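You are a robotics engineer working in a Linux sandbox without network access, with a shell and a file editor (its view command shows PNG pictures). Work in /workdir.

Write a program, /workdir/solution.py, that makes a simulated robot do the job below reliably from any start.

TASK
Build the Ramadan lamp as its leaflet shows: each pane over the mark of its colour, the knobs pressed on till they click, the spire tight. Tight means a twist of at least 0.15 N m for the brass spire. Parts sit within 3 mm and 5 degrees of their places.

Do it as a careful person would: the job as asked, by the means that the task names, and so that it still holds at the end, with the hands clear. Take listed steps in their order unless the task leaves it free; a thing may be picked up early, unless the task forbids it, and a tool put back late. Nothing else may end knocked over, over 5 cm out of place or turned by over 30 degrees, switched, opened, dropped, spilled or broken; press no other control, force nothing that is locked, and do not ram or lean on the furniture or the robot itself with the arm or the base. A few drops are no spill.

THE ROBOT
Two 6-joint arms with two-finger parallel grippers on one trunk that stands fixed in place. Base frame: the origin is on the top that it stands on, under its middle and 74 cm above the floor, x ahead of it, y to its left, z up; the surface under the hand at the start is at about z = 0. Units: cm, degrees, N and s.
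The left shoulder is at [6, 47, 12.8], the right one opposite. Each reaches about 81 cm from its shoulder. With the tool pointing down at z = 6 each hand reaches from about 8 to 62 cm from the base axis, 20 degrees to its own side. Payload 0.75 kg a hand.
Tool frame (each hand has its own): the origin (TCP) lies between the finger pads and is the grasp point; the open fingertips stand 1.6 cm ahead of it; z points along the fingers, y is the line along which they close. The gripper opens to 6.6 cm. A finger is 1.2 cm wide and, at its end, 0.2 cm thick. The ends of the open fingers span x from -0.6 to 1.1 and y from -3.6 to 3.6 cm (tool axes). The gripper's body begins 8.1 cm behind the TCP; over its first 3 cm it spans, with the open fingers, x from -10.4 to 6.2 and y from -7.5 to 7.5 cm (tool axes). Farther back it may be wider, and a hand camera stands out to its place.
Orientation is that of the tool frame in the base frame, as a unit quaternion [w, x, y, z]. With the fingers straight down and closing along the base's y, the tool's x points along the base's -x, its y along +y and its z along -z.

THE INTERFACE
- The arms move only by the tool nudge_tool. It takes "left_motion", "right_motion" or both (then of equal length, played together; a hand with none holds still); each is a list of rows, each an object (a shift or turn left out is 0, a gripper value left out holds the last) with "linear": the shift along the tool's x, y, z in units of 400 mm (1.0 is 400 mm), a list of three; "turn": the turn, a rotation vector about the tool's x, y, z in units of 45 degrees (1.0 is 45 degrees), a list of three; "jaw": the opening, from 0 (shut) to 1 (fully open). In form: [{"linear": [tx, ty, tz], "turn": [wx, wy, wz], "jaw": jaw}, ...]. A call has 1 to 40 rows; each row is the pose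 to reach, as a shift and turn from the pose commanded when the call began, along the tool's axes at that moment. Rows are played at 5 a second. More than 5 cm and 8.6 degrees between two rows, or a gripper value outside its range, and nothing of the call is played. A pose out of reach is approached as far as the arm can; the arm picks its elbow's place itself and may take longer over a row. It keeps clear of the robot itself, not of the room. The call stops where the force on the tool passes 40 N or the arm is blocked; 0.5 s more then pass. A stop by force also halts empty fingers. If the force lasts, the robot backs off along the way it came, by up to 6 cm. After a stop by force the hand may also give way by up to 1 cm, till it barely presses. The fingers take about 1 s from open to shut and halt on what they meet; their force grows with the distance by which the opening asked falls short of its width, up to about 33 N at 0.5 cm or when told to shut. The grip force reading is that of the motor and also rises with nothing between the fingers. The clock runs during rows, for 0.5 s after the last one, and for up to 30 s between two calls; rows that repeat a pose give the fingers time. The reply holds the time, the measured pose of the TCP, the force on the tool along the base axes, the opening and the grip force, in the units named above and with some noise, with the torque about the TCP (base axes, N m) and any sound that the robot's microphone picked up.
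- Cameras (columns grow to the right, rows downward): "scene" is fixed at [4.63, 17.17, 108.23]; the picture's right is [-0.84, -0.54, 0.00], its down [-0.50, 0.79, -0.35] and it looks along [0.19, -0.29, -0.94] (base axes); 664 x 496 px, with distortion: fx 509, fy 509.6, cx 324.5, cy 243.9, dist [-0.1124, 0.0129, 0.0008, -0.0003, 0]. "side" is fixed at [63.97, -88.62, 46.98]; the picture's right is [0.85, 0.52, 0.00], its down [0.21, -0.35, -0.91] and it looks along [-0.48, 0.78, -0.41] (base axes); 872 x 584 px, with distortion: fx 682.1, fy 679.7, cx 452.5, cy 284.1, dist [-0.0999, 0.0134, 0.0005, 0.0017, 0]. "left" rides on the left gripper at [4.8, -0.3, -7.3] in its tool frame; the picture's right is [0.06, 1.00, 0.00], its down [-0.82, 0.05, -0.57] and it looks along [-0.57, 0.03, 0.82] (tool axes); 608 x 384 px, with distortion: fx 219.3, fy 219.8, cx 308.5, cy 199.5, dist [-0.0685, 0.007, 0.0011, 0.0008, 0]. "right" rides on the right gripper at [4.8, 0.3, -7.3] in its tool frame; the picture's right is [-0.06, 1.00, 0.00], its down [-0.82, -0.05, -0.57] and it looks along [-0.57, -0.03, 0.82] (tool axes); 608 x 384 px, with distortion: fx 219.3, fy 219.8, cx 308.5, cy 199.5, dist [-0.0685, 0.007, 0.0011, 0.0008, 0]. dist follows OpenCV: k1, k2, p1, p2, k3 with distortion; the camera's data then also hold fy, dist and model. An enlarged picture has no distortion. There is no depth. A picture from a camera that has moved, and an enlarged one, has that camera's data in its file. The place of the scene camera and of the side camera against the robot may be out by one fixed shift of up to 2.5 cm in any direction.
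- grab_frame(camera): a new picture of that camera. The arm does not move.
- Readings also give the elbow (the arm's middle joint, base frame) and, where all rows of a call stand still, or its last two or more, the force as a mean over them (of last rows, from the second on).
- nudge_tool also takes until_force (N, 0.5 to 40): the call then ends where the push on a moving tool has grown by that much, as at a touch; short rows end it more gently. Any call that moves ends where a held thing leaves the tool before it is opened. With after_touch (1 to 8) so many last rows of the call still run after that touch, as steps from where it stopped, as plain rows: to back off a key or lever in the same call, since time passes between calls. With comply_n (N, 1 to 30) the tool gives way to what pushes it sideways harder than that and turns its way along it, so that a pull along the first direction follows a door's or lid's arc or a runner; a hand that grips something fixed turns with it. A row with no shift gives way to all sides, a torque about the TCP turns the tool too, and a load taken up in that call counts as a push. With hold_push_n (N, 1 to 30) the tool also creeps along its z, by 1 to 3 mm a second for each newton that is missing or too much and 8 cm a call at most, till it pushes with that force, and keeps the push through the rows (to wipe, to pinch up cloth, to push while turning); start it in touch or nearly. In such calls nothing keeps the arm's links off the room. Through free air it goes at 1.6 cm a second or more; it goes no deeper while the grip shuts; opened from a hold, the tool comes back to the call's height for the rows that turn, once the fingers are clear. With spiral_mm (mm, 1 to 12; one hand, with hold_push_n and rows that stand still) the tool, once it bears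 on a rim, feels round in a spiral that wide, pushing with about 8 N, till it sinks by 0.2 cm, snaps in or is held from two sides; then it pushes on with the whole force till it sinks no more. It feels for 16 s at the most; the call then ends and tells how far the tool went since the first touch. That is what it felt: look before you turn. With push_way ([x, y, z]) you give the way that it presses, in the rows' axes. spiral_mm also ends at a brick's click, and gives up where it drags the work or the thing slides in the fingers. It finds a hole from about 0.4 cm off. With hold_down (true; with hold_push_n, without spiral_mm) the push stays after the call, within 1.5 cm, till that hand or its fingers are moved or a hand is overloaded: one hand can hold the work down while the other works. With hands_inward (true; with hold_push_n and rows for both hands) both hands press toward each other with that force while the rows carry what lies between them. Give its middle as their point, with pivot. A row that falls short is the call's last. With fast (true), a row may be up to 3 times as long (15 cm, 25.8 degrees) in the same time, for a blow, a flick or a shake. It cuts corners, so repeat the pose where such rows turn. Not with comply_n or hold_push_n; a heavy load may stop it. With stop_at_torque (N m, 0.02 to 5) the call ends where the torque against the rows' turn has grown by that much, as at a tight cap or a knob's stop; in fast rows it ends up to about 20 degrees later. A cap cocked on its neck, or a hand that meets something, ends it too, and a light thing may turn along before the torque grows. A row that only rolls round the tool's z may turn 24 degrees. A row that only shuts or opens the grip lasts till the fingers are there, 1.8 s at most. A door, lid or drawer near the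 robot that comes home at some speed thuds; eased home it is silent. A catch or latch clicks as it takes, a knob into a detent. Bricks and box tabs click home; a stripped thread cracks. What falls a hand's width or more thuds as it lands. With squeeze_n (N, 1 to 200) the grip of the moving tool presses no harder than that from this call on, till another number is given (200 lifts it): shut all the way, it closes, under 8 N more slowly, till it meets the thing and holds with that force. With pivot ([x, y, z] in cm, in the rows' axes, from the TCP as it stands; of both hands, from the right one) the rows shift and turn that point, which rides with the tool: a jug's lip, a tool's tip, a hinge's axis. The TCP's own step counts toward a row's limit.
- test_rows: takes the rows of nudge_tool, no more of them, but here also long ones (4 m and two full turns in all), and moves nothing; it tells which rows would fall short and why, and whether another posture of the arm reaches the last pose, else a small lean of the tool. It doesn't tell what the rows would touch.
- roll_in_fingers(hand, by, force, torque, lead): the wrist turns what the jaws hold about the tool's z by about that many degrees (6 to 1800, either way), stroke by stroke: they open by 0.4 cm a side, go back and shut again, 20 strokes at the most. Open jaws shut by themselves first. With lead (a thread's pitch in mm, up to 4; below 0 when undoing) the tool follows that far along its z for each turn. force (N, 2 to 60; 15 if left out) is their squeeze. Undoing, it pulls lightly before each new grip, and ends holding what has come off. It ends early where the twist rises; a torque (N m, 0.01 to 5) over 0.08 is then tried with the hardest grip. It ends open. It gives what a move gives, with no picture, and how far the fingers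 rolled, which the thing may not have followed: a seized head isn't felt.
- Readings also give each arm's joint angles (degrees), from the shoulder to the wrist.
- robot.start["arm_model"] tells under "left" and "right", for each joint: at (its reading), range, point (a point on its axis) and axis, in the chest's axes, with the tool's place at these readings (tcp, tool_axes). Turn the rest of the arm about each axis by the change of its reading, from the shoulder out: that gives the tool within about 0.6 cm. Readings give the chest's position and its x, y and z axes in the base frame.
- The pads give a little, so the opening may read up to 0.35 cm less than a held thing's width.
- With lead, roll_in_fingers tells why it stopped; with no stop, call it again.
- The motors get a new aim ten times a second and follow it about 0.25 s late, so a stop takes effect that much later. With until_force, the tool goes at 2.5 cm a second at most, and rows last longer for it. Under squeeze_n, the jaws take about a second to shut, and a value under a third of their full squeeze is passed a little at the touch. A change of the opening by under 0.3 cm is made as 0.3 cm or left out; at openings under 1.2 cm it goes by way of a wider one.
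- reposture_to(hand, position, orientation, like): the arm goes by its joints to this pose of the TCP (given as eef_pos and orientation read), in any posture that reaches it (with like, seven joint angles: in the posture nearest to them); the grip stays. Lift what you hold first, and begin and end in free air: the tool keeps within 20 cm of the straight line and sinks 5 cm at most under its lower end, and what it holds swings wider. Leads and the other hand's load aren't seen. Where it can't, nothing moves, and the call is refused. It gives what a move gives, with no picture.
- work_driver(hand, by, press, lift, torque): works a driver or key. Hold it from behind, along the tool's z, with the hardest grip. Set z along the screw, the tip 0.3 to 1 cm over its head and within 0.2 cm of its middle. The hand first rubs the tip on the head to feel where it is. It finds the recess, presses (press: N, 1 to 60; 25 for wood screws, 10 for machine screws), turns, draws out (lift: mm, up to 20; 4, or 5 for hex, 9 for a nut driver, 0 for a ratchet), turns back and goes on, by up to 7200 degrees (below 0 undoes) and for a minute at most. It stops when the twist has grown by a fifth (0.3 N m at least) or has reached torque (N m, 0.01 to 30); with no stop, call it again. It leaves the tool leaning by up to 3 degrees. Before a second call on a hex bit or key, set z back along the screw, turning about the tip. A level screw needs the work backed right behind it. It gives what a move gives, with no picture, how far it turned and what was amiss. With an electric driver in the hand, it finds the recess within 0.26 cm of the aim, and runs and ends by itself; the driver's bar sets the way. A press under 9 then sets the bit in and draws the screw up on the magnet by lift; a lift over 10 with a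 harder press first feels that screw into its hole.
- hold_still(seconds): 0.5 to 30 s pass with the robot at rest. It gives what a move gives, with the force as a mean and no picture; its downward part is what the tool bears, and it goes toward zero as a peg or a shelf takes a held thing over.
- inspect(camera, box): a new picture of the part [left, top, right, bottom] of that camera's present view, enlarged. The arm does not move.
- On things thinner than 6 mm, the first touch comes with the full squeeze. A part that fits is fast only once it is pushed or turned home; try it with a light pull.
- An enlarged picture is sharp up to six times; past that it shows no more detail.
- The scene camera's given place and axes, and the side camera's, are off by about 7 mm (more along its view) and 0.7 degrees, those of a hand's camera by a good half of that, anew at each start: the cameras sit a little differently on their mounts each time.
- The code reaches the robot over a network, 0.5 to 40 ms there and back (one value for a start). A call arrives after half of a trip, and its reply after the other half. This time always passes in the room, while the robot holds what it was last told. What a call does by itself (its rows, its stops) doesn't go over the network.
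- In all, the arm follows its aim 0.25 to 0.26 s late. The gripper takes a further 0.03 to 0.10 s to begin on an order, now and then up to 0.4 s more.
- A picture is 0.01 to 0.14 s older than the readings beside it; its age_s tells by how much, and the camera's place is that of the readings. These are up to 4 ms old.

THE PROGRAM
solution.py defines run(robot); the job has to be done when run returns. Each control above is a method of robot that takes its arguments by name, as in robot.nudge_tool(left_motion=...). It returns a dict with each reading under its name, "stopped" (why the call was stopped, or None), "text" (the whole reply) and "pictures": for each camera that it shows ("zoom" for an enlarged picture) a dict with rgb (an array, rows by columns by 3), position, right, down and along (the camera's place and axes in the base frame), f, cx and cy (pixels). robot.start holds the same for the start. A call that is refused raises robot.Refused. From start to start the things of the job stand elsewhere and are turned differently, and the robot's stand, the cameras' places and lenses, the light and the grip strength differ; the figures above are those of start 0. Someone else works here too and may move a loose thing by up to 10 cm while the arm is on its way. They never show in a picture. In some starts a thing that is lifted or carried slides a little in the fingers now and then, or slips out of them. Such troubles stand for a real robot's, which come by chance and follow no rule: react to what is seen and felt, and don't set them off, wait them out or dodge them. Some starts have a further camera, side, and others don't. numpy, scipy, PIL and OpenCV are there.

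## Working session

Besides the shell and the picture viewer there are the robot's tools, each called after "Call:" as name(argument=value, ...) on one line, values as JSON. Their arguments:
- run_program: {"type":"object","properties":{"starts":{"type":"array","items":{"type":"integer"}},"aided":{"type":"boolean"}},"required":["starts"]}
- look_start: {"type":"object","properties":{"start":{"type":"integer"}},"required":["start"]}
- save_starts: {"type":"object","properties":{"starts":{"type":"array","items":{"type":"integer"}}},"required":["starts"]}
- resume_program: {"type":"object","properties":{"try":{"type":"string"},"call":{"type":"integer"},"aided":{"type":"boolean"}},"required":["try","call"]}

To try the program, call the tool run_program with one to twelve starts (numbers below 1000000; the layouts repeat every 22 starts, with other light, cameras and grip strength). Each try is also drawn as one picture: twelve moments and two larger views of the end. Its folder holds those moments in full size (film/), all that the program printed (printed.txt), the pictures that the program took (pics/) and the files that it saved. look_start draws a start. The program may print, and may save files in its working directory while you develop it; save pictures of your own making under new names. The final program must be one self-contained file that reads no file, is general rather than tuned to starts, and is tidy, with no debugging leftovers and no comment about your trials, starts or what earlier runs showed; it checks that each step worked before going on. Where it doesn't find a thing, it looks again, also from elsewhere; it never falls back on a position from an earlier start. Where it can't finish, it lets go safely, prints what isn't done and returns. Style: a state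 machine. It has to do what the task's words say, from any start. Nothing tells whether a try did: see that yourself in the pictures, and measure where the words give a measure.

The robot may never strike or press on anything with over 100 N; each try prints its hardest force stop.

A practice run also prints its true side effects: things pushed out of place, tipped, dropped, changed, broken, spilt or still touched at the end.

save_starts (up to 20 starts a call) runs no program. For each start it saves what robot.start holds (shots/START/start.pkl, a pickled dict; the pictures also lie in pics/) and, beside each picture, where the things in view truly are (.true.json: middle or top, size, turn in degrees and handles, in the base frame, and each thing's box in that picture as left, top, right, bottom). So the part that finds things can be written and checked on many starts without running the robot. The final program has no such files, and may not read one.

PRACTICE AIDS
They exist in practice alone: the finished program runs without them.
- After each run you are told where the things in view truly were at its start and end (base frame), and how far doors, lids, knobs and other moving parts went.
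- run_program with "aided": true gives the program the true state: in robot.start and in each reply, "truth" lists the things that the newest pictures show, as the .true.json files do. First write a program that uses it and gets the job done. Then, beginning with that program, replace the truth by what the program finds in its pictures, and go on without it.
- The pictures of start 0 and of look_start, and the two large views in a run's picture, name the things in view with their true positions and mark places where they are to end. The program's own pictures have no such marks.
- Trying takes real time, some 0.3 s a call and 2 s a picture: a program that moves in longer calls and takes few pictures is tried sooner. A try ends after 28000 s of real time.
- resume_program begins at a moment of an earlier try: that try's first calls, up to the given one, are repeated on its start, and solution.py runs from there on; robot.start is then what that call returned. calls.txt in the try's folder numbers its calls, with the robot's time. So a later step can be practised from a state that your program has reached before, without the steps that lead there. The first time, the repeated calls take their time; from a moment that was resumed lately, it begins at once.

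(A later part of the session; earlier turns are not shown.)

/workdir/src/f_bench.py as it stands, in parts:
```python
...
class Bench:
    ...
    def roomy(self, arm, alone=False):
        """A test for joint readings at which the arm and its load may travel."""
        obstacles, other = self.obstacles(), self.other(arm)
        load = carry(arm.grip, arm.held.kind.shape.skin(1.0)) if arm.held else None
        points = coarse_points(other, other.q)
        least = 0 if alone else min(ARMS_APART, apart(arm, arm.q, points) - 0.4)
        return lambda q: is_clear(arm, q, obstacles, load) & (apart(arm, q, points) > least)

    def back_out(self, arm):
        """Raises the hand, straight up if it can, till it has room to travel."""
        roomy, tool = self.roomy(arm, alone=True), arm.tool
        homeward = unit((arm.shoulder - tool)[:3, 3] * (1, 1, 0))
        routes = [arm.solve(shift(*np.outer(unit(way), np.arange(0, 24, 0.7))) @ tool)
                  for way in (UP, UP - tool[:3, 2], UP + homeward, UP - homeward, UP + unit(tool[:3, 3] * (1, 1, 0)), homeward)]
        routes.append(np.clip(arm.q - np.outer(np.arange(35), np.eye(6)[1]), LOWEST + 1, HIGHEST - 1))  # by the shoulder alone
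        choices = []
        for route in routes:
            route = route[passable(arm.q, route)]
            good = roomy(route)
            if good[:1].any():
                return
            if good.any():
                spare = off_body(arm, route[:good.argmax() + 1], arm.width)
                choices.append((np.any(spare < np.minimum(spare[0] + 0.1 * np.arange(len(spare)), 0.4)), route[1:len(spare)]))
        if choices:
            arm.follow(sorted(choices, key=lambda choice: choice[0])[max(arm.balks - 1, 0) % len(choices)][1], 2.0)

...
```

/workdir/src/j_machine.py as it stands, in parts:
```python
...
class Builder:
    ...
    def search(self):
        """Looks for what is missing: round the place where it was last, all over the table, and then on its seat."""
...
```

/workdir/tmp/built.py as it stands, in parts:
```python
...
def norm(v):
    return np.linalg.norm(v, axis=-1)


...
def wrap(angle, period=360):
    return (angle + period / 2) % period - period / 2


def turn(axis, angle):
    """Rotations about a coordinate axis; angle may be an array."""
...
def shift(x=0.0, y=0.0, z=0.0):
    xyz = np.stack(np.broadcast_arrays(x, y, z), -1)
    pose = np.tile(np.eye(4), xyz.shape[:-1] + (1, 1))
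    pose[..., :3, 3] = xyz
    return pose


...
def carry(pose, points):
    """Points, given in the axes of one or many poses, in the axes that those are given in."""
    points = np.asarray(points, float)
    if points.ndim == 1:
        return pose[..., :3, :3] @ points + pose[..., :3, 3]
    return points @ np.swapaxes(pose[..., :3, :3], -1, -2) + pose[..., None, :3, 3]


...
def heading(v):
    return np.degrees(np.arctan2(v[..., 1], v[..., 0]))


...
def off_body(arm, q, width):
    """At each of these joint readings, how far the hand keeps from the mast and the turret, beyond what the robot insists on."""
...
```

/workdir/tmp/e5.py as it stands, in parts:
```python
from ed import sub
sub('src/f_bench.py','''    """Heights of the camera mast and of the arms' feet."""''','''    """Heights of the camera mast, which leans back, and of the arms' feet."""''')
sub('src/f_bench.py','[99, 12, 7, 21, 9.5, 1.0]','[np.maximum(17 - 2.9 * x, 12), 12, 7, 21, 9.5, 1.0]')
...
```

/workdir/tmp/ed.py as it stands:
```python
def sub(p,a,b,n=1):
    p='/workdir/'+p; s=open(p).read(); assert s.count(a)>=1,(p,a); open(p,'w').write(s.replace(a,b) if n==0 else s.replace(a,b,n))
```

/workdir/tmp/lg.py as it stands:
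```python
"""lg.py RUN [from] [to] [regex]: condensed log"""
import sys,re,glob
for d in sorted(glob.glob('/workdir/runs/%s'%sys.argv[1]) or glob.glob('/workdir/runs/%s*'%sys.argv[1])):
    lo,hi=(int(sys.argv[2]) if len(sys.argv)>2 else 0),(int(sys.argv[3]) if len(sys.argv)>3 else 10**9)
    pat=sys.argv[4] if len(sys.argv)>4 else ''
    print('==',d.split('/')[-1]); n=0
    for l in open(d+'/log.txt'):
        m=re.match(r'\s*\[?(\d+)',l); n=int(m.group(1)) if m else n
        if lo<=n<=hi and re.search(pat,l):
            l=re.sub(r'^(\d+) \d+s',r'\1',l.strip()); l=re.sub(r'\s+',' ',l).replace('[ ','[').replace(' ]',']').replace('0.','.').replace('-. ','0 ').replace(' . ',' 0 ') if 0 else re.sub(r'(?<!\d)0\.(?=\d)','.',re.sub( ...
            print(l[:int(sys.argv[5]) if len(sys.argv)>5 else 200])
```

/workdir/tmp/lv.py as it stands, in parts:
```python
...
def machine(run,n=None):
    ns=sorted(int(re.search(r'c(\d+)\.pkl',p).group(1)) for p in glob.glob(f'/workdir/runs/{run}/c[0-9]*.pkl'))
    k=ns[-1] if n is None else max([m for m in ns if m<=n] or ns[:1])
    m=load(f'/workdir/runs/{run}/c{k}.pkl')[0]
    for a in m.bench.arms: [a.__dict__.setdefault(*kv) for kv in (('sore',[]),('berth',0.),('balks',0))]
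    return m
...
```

```bash
cd /workdir/tmp && cat > e6.py <<'E'
from ed import sub
sub('src/f_bench.py','''        roomy, tool = self.roomy(arm, alone=True), arm.tool
        homeward''','''        roomy, tool = self.roomy(arm, alone=True), arm.tool
        if roomy(arm.q).all():
            return
        homeward''')
sub('src/f_bench.py','''            if good[:1].any():
                return
            if good.any():
                spare = off_body(arm, route[:good.argmax() + 1], arm.width)
                choices.append((np.any(spare < np.minimum(spare[0] + 0.1 * np.arange(len(spare)), 0.4)), route[1:len(spare)]))
''','''            if good.any():
                spare = off_body(arm, route[:good.argmax() + 1], arm.width)
                choices.append((np.any(spare < np.minimum(spare[0] + 0.1 * np.arange(len(spare)), 0.4)), route[:len(spare)]))
''')
E
python e6.py; python lg.py 046_start27 1150 2260 'SETBACK|push|locate knob|move |None|T corner|at grip|width' 125 | uniq | awk '{print}' | tail -52
```

```text
[1908] None heard: snap
1918 locate knob .89 .72 [28.02 -23.26 .64] 90
1918 move right 45 45 seat
1922 locate knob .84 .76 [27.98 -23.22 .63] 89
1936 at grip .05 [-.07 -0. .03] [-4.5 -2. 10.7]
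1937 width 1.15
[1980] None heard: snap
[1990] T corner knob [20. 7.2 14.9] -17.0 0
1990 locate knob .89 .69 [11.26 -23.19 .65] 90
1990 move right 45 45 seat
1995 locate knob .83 .71 [11.18 -23.19 .64] 90
2004 at grip .03 [.02 -.02 .04] [-3.1 -1.6 8.]
2005 width 1.15
[2045] None heard: snap
[2056] T corner knob [30.4 3.2 14.9] -33.0 0
2056 locate knob .9 .78 [8.63 1.58 .64] 90
2056 push left 24 [-.39 2.97 0.]
2078 pushed -.03 [.9 -7.6 -2.7]
[2085] T corner knob [9.2 4.1 .6] 169.0 90
2085 locate knob .88 .69 [9.08 4.24 .64] 89
2088 locate knob .86 .7 [9.06 4.24 .64] 90
2088 push left 24 [-1.13 -5.89 0.]
2115 pushed -.05 [-.8 7.9 3.7]
[2123] T corner knob [8.4 -.5 .6] 174.0 90
2123 locate knob .92 .84 [8.35 -.4 .64] 89
2126 locate knob .89 .75 [8.38 -.41 .64] 90
2126 push left 24 [-.48 -4.47 0.]
2151 pushed -.09 [-2. 10.6 3.6]
[2157] T corner knob [8.8 -3. .6] 168.0 90
2157 locate knob .78 .8 [8.74 -2.88 .64] 90
2160 locate knob .81 .86 [8.73 -2.89 .64] 90
2160 push right 24 [-.12 3. 0.]
2180 pushed -.11 [-.8 -6.7 1.7]
[2188] T corner knob [9. -1. .6] 163.0 90
2188 locate knob .8 .82 [8.89 -.85 .64] 90
2191 locate knob .82 .83 [8.87 -.86 .65] 90
2191 push left 24 [.27 7.49 0.]
2226 pushed 4.43 [.7 -11.9 6.8]
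[2235] T corner knob [9.3 1.2 .6] 157.0 90
2235 locate knob .84 .76 [9.17 1.28 .65] 90
2238 locate knob .84 .78 [9.18 1.29 .65] 89
2238 SETBACK there is no way to get at the knob
2241 locate knob .83 .77 [9.17 1.29 .63] 90
2241 SETBACK there is no way to get at the knob
2244 locate knob .86 .77 [9.18 1.31 .64] 89
2244 SETBACK there is no way to get at the knob
2247 locate knob .86 .83 [9.18 1.29 .64] 90
2247 SETBACK there is no way to get at the knob
2250 locate knob .86 .79 [9.16 1.3 .63] 90
2250 SETBACK there is no way to get at the knob
2253 locate knob .83 .78 [9.19 1.28 .64] 90
2253 SETBACK there is no way to get at the knob
```

```bash
cd /workdir/tmp && python lg.py 046_start42 140 1000 'pull|post|SETBACK|lamp|T .*frame|None|move ' 110 | uniq | head -64
```

```text
== 046_start42
144 move right 0 0 [17. -18.6 0.]
191 move right 0 0 [6.8 -15.76 .65]
232 move left 15 15 [27.8 15. .65]
278 move right 15 15 [7.2 -26.16 .65]
313 state pull
319 before pull .79
331 post 1.44
332 pull [.82 -.48 .02] [6.6 3. .1] 1.44
333 pull [1.39 -.86 -.14] [13.1 5. -.7] 1.54
334 pull [.34 -.64 -.26] [13.2 3.5 -4.2] 1.23
336 state find_lamp
[340] T six-sided frame [41.9 -9.3 7.3] -104.0 0
340 lamp [41.92 -9.24 0. -.08 -.03 -44.2] .85
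340 state pull
[345] T six-sided frame [35.8 -5.7 7.3] -106.0 0
345 before pull .26
345 SETBACK the frame is not where it was
346 state find_lamp
350 lamp [39.84 -9.56 .02 -.03 .02 -42.69] .29
367 state pull
373 before pull .8
383 post 1.47
384 pull [.77 -.55 0.] [-2.1 -9.8 0.] 1.44
385 pull [1.29 -.69 -.13] [1.1 -13.6 -2.4] 1.44
386 pull [.91 -.4 -.08] [5.2 -9.8 -2.] 1.08
388 state find_lamp
[393] T six-sided frame [33.6 -5.7 7.3] -114.0 0
393 lamp [33.62 -5.67 .03 -.06 -0. -53.85] .84
393 state pull
397 before pull .81
407 post 1.44
408 pull [.79 -.53 .01] [-1.9 -8.7 -1.3] 1.44
409 pull [1.54 -.8 -.12] [2. -10.5 -1.8] 1.44
410 pull [1.24 -.5 -.11] [5.4 -9.7 -1.1] 1.12
412 state find_lamp
[417] T six-sided frame [31. -5.7 7.3] -121.0 0
417 lamp [31.02 -5.62 .01 -.09 -0. -61.01] .86
417 state pull
421 before pull .82
432 post 1.47
433 pull [.73 -.62 .01] [-3.5 -14.1 -1.6] 1.44
434 pull [1.32 -.6 -.19] [.7 -14.3 -2.3] 1.36
435 pull [1.04 -.29 -.17] [5.9 -10.3 -4.2] 1.12
437 state find_lamp
[441] T six-sided frame [28.2 -5.1 7.3] -129.0 0
441 lamp [28.27 -5.07 0. -.08 -.02 -68.66] .84
445 move left 15 15 seat
522 move left 20 20 seat
623 move left 30 30 seat
723 move left 20 20 seat
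824 move left 20 20 seat
928 SETBACK there is no way to bring the green pane to its place
931 SETBACK there is no way to bring the green pane to its place
934 SETBACK there is no way to bring the green pane to its place
937 SETBACK there is no way to bring the green pane to its place
940 SETBACK there is no way to bring the green pane to its place
943 SETBACK there is no way to bring the green pane to its place
946 SETBACK there is no way to bring the green pane to its place
949 SETBACK there is no way to bring the green pane to its place
952 SETBACK there is no way to bring the green pane to its place
955 SETBACK there is no way to bring the green pane to its place
958 SETBACK there is no way to bring the green pane to its place
961 SETBACK there is no way to bring the green pane to its place
```

```bash
cd /workdir/tmp && cat > pl2b.py <<'E'
from lv import *
run='046_start42'
for n,end in ((313,(41.9,-9.3,-104)),(367,(33.6,-5.7,-114)),(393,(31,-5.7,-121)),(417,(28.2,-5.1,-129))):
    ns=sorted(int(re.search(r'c(\d+)\.pkl',p).group(1)) for p in glob.glob(f'/workdir/runs/{run}/c[0-9]*.pkl')); m=machine(run,min(k for k in ns if k>n+12)); P=m.haul[2]
    a=carry(P[0],(PIN_CIRCLE,0,0)); z=carry(P[-1],(PIN_CIRCLE,0,0)); bear=wrap(heading(z-a)-heading(P[0][:3,0]))
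    dy=wrap(end[2]-heading(P[0][:3,0]),60); E=shift(*end[:2])@turn(Z,heading(P[0][:3,0])+dy); s=carry(E,(PIN_CIRCLE,0,0))-a; b2=wrap(heading(s)-heading(P[0][:3,0]))
    L=-norm(s)/np.log(np.tan(np.radians(b2-dy)/2)/np.tan(np.radians(b2)/2))
    print('planned bearing %.0f len %d | post moved %.1f at %.0f, turned %.0f -> trailing length %.1f'%(bear,len(P)-1,norm(s),b2,dy,L))
E
python pl2b.py; cat pu.py
```

```text
planned bearing -60 len 30 | post moved 3.0 at -43, turned -14 -> trailing length 7.0
planned bearing -50 len 22 | post moved 2.6 at -34, turned -8 -> trailing length 9.0
planned bearing -40 len 19 | post moved 2.8 at -22, turned -7 -> trailing length 7.1
planned bearing -40 len 18 | post moved 3.1 at -26, turned -8 -> trailing length 8.3
from lv import *
for d in sorted(glob.glob('/workdir/runs/04[0-2]_*'),key=lambda d:int(d.split('start')[1])):
    run=d.split('/')[-1]
    if int(d.split('start')[1])<11: continue
    b=machine(run,int(re.search(r'(\d+) \d+s stock',open(d+'/log.txt').read()).group(1))).bench
    for a in b.arms: a.errors[0]=0
    t0=time.time(); s=run+' %s'%b.the(frame).pose[:2,3].round(1)
    for k in range(3):
        p=plan_pull(b)
        if not p: break
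        a,g,poses,way=p; b.things=[t for t in b.things if t not in way]
        b.move_lamp(poses[-1]@inv(poses[0])@b.the(frame).pose); s+=' -%s%d/%d-> %s'%(a.side[0],len(poses)-1,len(way),poses[-1,:2,3].round(1))
    P=b.the(frame).pose; print(s,'faults %.1f pane %.1f %.0fs'%(site_faults(b,P),pane_trouble(b,P),time.time()-t0),flush=True)
```

```bash
cd /workdir && wc -l src/*.py
```

```text
   125 src/a_geometry.py
   266 src/b_arm.py
   126 src/c_shapes.py
   300 src/d_vision.py
   147 src/e2_things.py
   129 src/e_room.py
   308 src/f_bench.py
   113 src/g_survey.py
   249 src/h_plan.py
   379 src/i_skills.py
   265 src/j_machine.py
  2407 total
```

```bash
cd /workdir && cat src/j_machine.py
```

```text
from i_skills import *

# ------------------------------------------------------------------------------- the state machine

PATIENCE = 16  # setbacks in a row before the job is given up


class Builder:
    """Each state is a method that does one step and gives the next state."""

    def __init__(self, robot):
        self.bench = Bench(robot)
        self.marks = None  # how red each side's mark is
        self.pulls = 5  # how often the frame may yet be pulled
        self.haul = None  # the arm, the grip and the frame's poses for the next pull
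        self.task = None  # the part to fetch, its seats and a mask of the ground to keep off
        self.move = None
        self.trouble = None
        self.last_seen = None  # the place of the thing that was lost last

    def run(self, state, refusal):
        while state and self.bench.setbacks <= PATIENCE:
            note("state", state.__name__, machine=self)
            try:
                state = state()
            except (Setback, refusal) as trouble:
                note("SETBACK", trouble)
                self.trouble, state = trouble, self.recover
                self.bench.setbacks += 1
        self.finish()

    def take_bearings(self):
        bench = self.bench
        views = bench.sweep()
        pose, close = calibrate(bench, spot_frame(views))
        for view in views + close:
            view.place()
        self.marks = read_marks(views + close, pose)
        reddest = np.sort(self.marks)
        if reddest[3] - reddest[2] < 0.3:
            raise Setback("the marks cannot be read")
        bench.things = [Thing(frame, pose)]
        take_stock(bench, views)
        bench.steps = seats_of_lamp([red_pane if mark >= reddest[3] else green_pane for mark in self.marks])
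        bench.setbacks = 0
        note("stock", self.marks, [(kind.name, bench.lacks(kind)) for kind in KINDS if bench.lacks(kind)])
        return self.choose

    def choose(self):
        """Decides what comes next."""
        bench = self.bench
        if any(arm.held for arm in bench.arms):
            return self.reconsider
        pull = self.pulls and all(thing.kind is not collar for thing in bench.lamp) and plan_pull(bench)
        if pull:
            *self.haul, in_the_way = pull
            in_the_way = [thing for thing in in_the_way if thing.setbacks < 3]
            if not in_the_way:
                return self.pull
            self.task = in_the_way[0], [], np.any([footprint(FRAME, pose, 3) for pose in self.haul[2][::2]], 0)
            return self.fetch
        self.pulls = 0
        seats = next(filter(None, ([seat for seat in step if not seat.done] for step in bench.steps)), None)
        if not seats:
            return None
        if any(seat.thing for seat in seats):
            return self.check
        loose = [thing for thing in bench.loose if any(seat.kind is thing.kind for seat in seats)]
        if not loose:
            return self.search
        thing = min(loose, key=lambda thing: thing.setbacks)
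        self.task = thing, [seat for seat in seats if seat.kind is thing.kind], False
        return self.fetch

    def pull(self):
        self.pulls -= 1
        self.task = None
        pull_frame(self.bench, *self.haul)
        return self.find_lamp

    def find_lamp(self):
        """Measures the frame anew, first where it should be, then round that place."""
        bench, lamp = self.bench, self.bench.the(frame)
        arm = min(bench.arms, key=lambda arm: (arm.held is not None, norm(arm.tool[:3, 3] - lamp.middle)))
        bench.take_over(arm)
        bench.face(arm, lamp, [28, 34], [15, 30])
        views, hidden = [photograph(arm, lamp.middle, 13)], [thing.body for thing in bench.lamp[1:]]
        sightings = [Sighting(views[0], *lamp.body, hidden)]
        search_edges(sightings, lamp.pose, ARM_DOUBT * 2, [2, 2, 0, 0, 0, 15], 3)
        pose = sightings[0].pose
        note("lamp", six_of(pose), round(agreeing(sightings), 2), sightings=sightings)
        if agreeing(sightings) < 0.6:
            bench.haze[footprint(*lamp.body, 10)] = max(thing.middle[2] + thing.kind.shape.radius for thing in bench.things)
            views += bench.sweep(places_round(lamp.middle, 10))
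            poses = spot_frame(views) @ SIXFOLD
            turned = abs(wrap(heading(poses[:, :3, 0]) - heading(lamp.pose[:3, 0])))
            pose = poses[np.argmax([read_marks(views, pose) @ self.marks for pose in poses] - turned / 200)]
            bench.haze[:] = 0
        bench.move_lamp(pose)
        return self.choose

    def search(self):
        """Looks for what is missing: round the place where it was last, all over the table, and then on its seat."""
        bench, near = self.bench, self.last_seen is not None
        views = bench.sweep(places_round(self.last_seen, 9) if near else WHOLE_TABLE)
        if not near:
            bench.things = [thing for thing in bench.things if thing in bench.lamp or thing.kind in FITTINGS]
        take_stock(bench, views)
        self.last_seen = None
        missing = [kind.name for kind in KINDS if kind not in FITTINGS and bench.lacks(kind)]
        note("searched", near, missing)
        if missing and near:
            return self.search
        bench.haze[:] = 0
        seat = self.move and self.move.seat
        if seat and not seat.thing and seat.kind.name in missing:
            seat.thing = self.move.thing = Thing(seat.kind, bench.pose_of(seat))
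            bench.things.append(seat.thing)
        elif missing:
            raise Setback(f"the {missing[0]} is not to be found")
        return self.choose

    def fetch(self):
        examine(self.bench, self.task[0])
        try:
            self.move = plan(self.bench, *self.task)
        except HemmedIn:
            return self.make_room
        note("move", self.move.arm.side, round(180 - lean(self.move.thing.pose @ self.move.twin @ self.move.grip.pose)), round(180 - lean((self.bench.pose_of(self.move.seat) if self.move.seat else np.eye(4)) @ self.move.goal @ self.move.grip.pose)), "seat" if self.move.seat else self.move.goal[:3, 3])
        grasp(self.bench, self.move)
        lift(self.bench, self.move.arm)
        return self.deliver

    def make_room(self):
        """Pushes a part into the open, once the parts round it have had their turn."""
        thing = self.task[0]
        self.bench.setbacks += 1
        thing.setbacks += 1
        if thing.setbacks > 1:
            push_out(self.bench, thing)
            examine(self.bench, thing)
        return self.choose

    def reconsider(self):
        """Finds a new goal for a part that is in the fingers after a setback; now and then that is the table."""
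        thing, seats, avoid = self.task
        self.move = plan(self.bench, thing, seats if thing.setbacks % 3 else [], avoid, self.move)
        note("move on", self.move.seat is not None)
        return self.deliver

    def deliver(self):
        move = self.move
        if not move.seat:
            put_down(self.bench, move)
            return self.choose
        move.arm.clicked = False
        insert(self.bench, move)
        return self.fasten

    def regrip(self):
        """Takes hold of a part that is on its seat: to tighten it, or to take it off and try again."""
        bench, seat = self.bench, self.move.seat
        self.move = plan_on_seat(bench, seat, seat.kind.grips)
        grasp(bench, self.move)
        if seat.kind is spire and sits(bench, seat, 0.6):
            return self.fasten
        if not draw_off(self.move.arm, seat.entry):
            raise Setback(f"the {seat.kind.name} sticks")
        seat.thing = None
        lift(bench, self.move.arm)
        return self.deliver

    def fasten(self):
        """Presses a knob home or screws the spire tight, and lets the part go."""
        bench, move = self.bench, self.move
        arm, seat = move.arm, move.seat
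        seat.thing = move.thing
        if seat.kind is knob:
            press(arm, arm.grip[:3, 3], 27)
        seat.fast = seat.kind is not spire or screw(bench, move)
        let_go(arm, move.grip.opening)
        seat.thing.pose = bench.pose_of(seat)
        bench.back_out(arm)
        return self.check

    def press_home(self):
        """Presses a knob again that is on its pin but has not clicked."""
        self.move = plan_on_seat(self.bench, self.move.seat, KNOB_PRESSES)
        press_on_tip(self.bench, self.move)
        return self.check

    def check(self):
        """A knob is home when it has clicked; the other parts are measured on their seats."""
        bench, arm, seat = self.bench, self.move.arm, self.move.seat
        self.task = seat.thing, [seat], False
        if seat.kind is knob and arm.clicked:
            return self.tick_off
        if not look_at_seat(bench, arm, seat):
            thing, seat.thing = seat.thing, None
            raise Lost(thing)
        if seat.kind is not knob and seat.fast and sits(bench, seat, 0.12 if seat.kind is spire else 0.25):
            return self.tick_off
        self.trouble = f"the {seat.kind.name} is not home"
        note("SETBACK", self.trouble)
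        bench.setbacks += 1
        return self.press_home if seat.kind is knob and sits(bench, seat, 0.6) else self.regrip

    def tick_off(self):
        bench, seat = self.bench, self.move.seat
        seat.thing.pose, seat.done, bench.setbacks = bench.pose_of(seat), True, 0
        for arm in bench.arms:
            arm.sore, arm.berth, arm.clicked = [], 0.0, False
        return self.choose

    def recover(self):
        """Finds out where a setback has left things."""
        bench, lost = self.bench, getattr(self.trouble, "thing", None)
        if not bench.steps:
            return self.take_bearings
        for arm in bench.arms:
            arm.sore.append(arm.q)
            arm.berth = min(arm.berth + 0.5, 1.5) if "robot's body" in arm.reply["text"] else arm.berth / 2
            if arm.held and arm.clicked:
                self.move.seat.thing = arm.held
            arm.ease()
            if arm.held in bench.lamp:
                let_go(arm, self.move.grip.opening)
                self.move.thing.pose = bench.pose_of(self.move.seat)
            elif arm.held and (isinstance(self.trouble, Dropped) or arm.width < 0.08):
                lost, arm.held = arm.held, None
                lost.pose = arm.tool @ arm.grip
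        if self.task:
            self.task[0].setbacks += 1
        if lost in bench.lamp:
            self.pulls = max(self.pulls, 3)
            return self.find_lamp
        if lost:
            bench.forget(lost)
            self.last_seen = lost.middle
            return self.search
        return self.choose

    def finish(self):
        """Puts down what is still held, takes the hands away and tells what is not done."""
        bench = self.bench
        for arm in sorted(bench.arms, key=lambda arm: arm.held is None):
            for attempt in range(4):
                try:
                    if arm.held:
                        put_down(bench, replace(self.move, goal=arm.held.rest) if attempt > 1 and arm.held.rest is not None
                                 else plan(bench, arm.held, begun=self.move))
                    bench.park(arm)
                    break
                except (Setback, arm.robot.Refused) as trouble:
                    self.trouble = trouble
        left = [seat.kind.name for seat in bench.seats if not seat.done]
        if left or not bench.steps:
            print(f"Not done: {', '.join(left) or 'everything'} ({self.trouble}).")
        else:
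            print("The lamp is built.")


def run(robot):
    builder = Builder(robot)
    builder.run(builder.take_bearings, robot.Refused)
```

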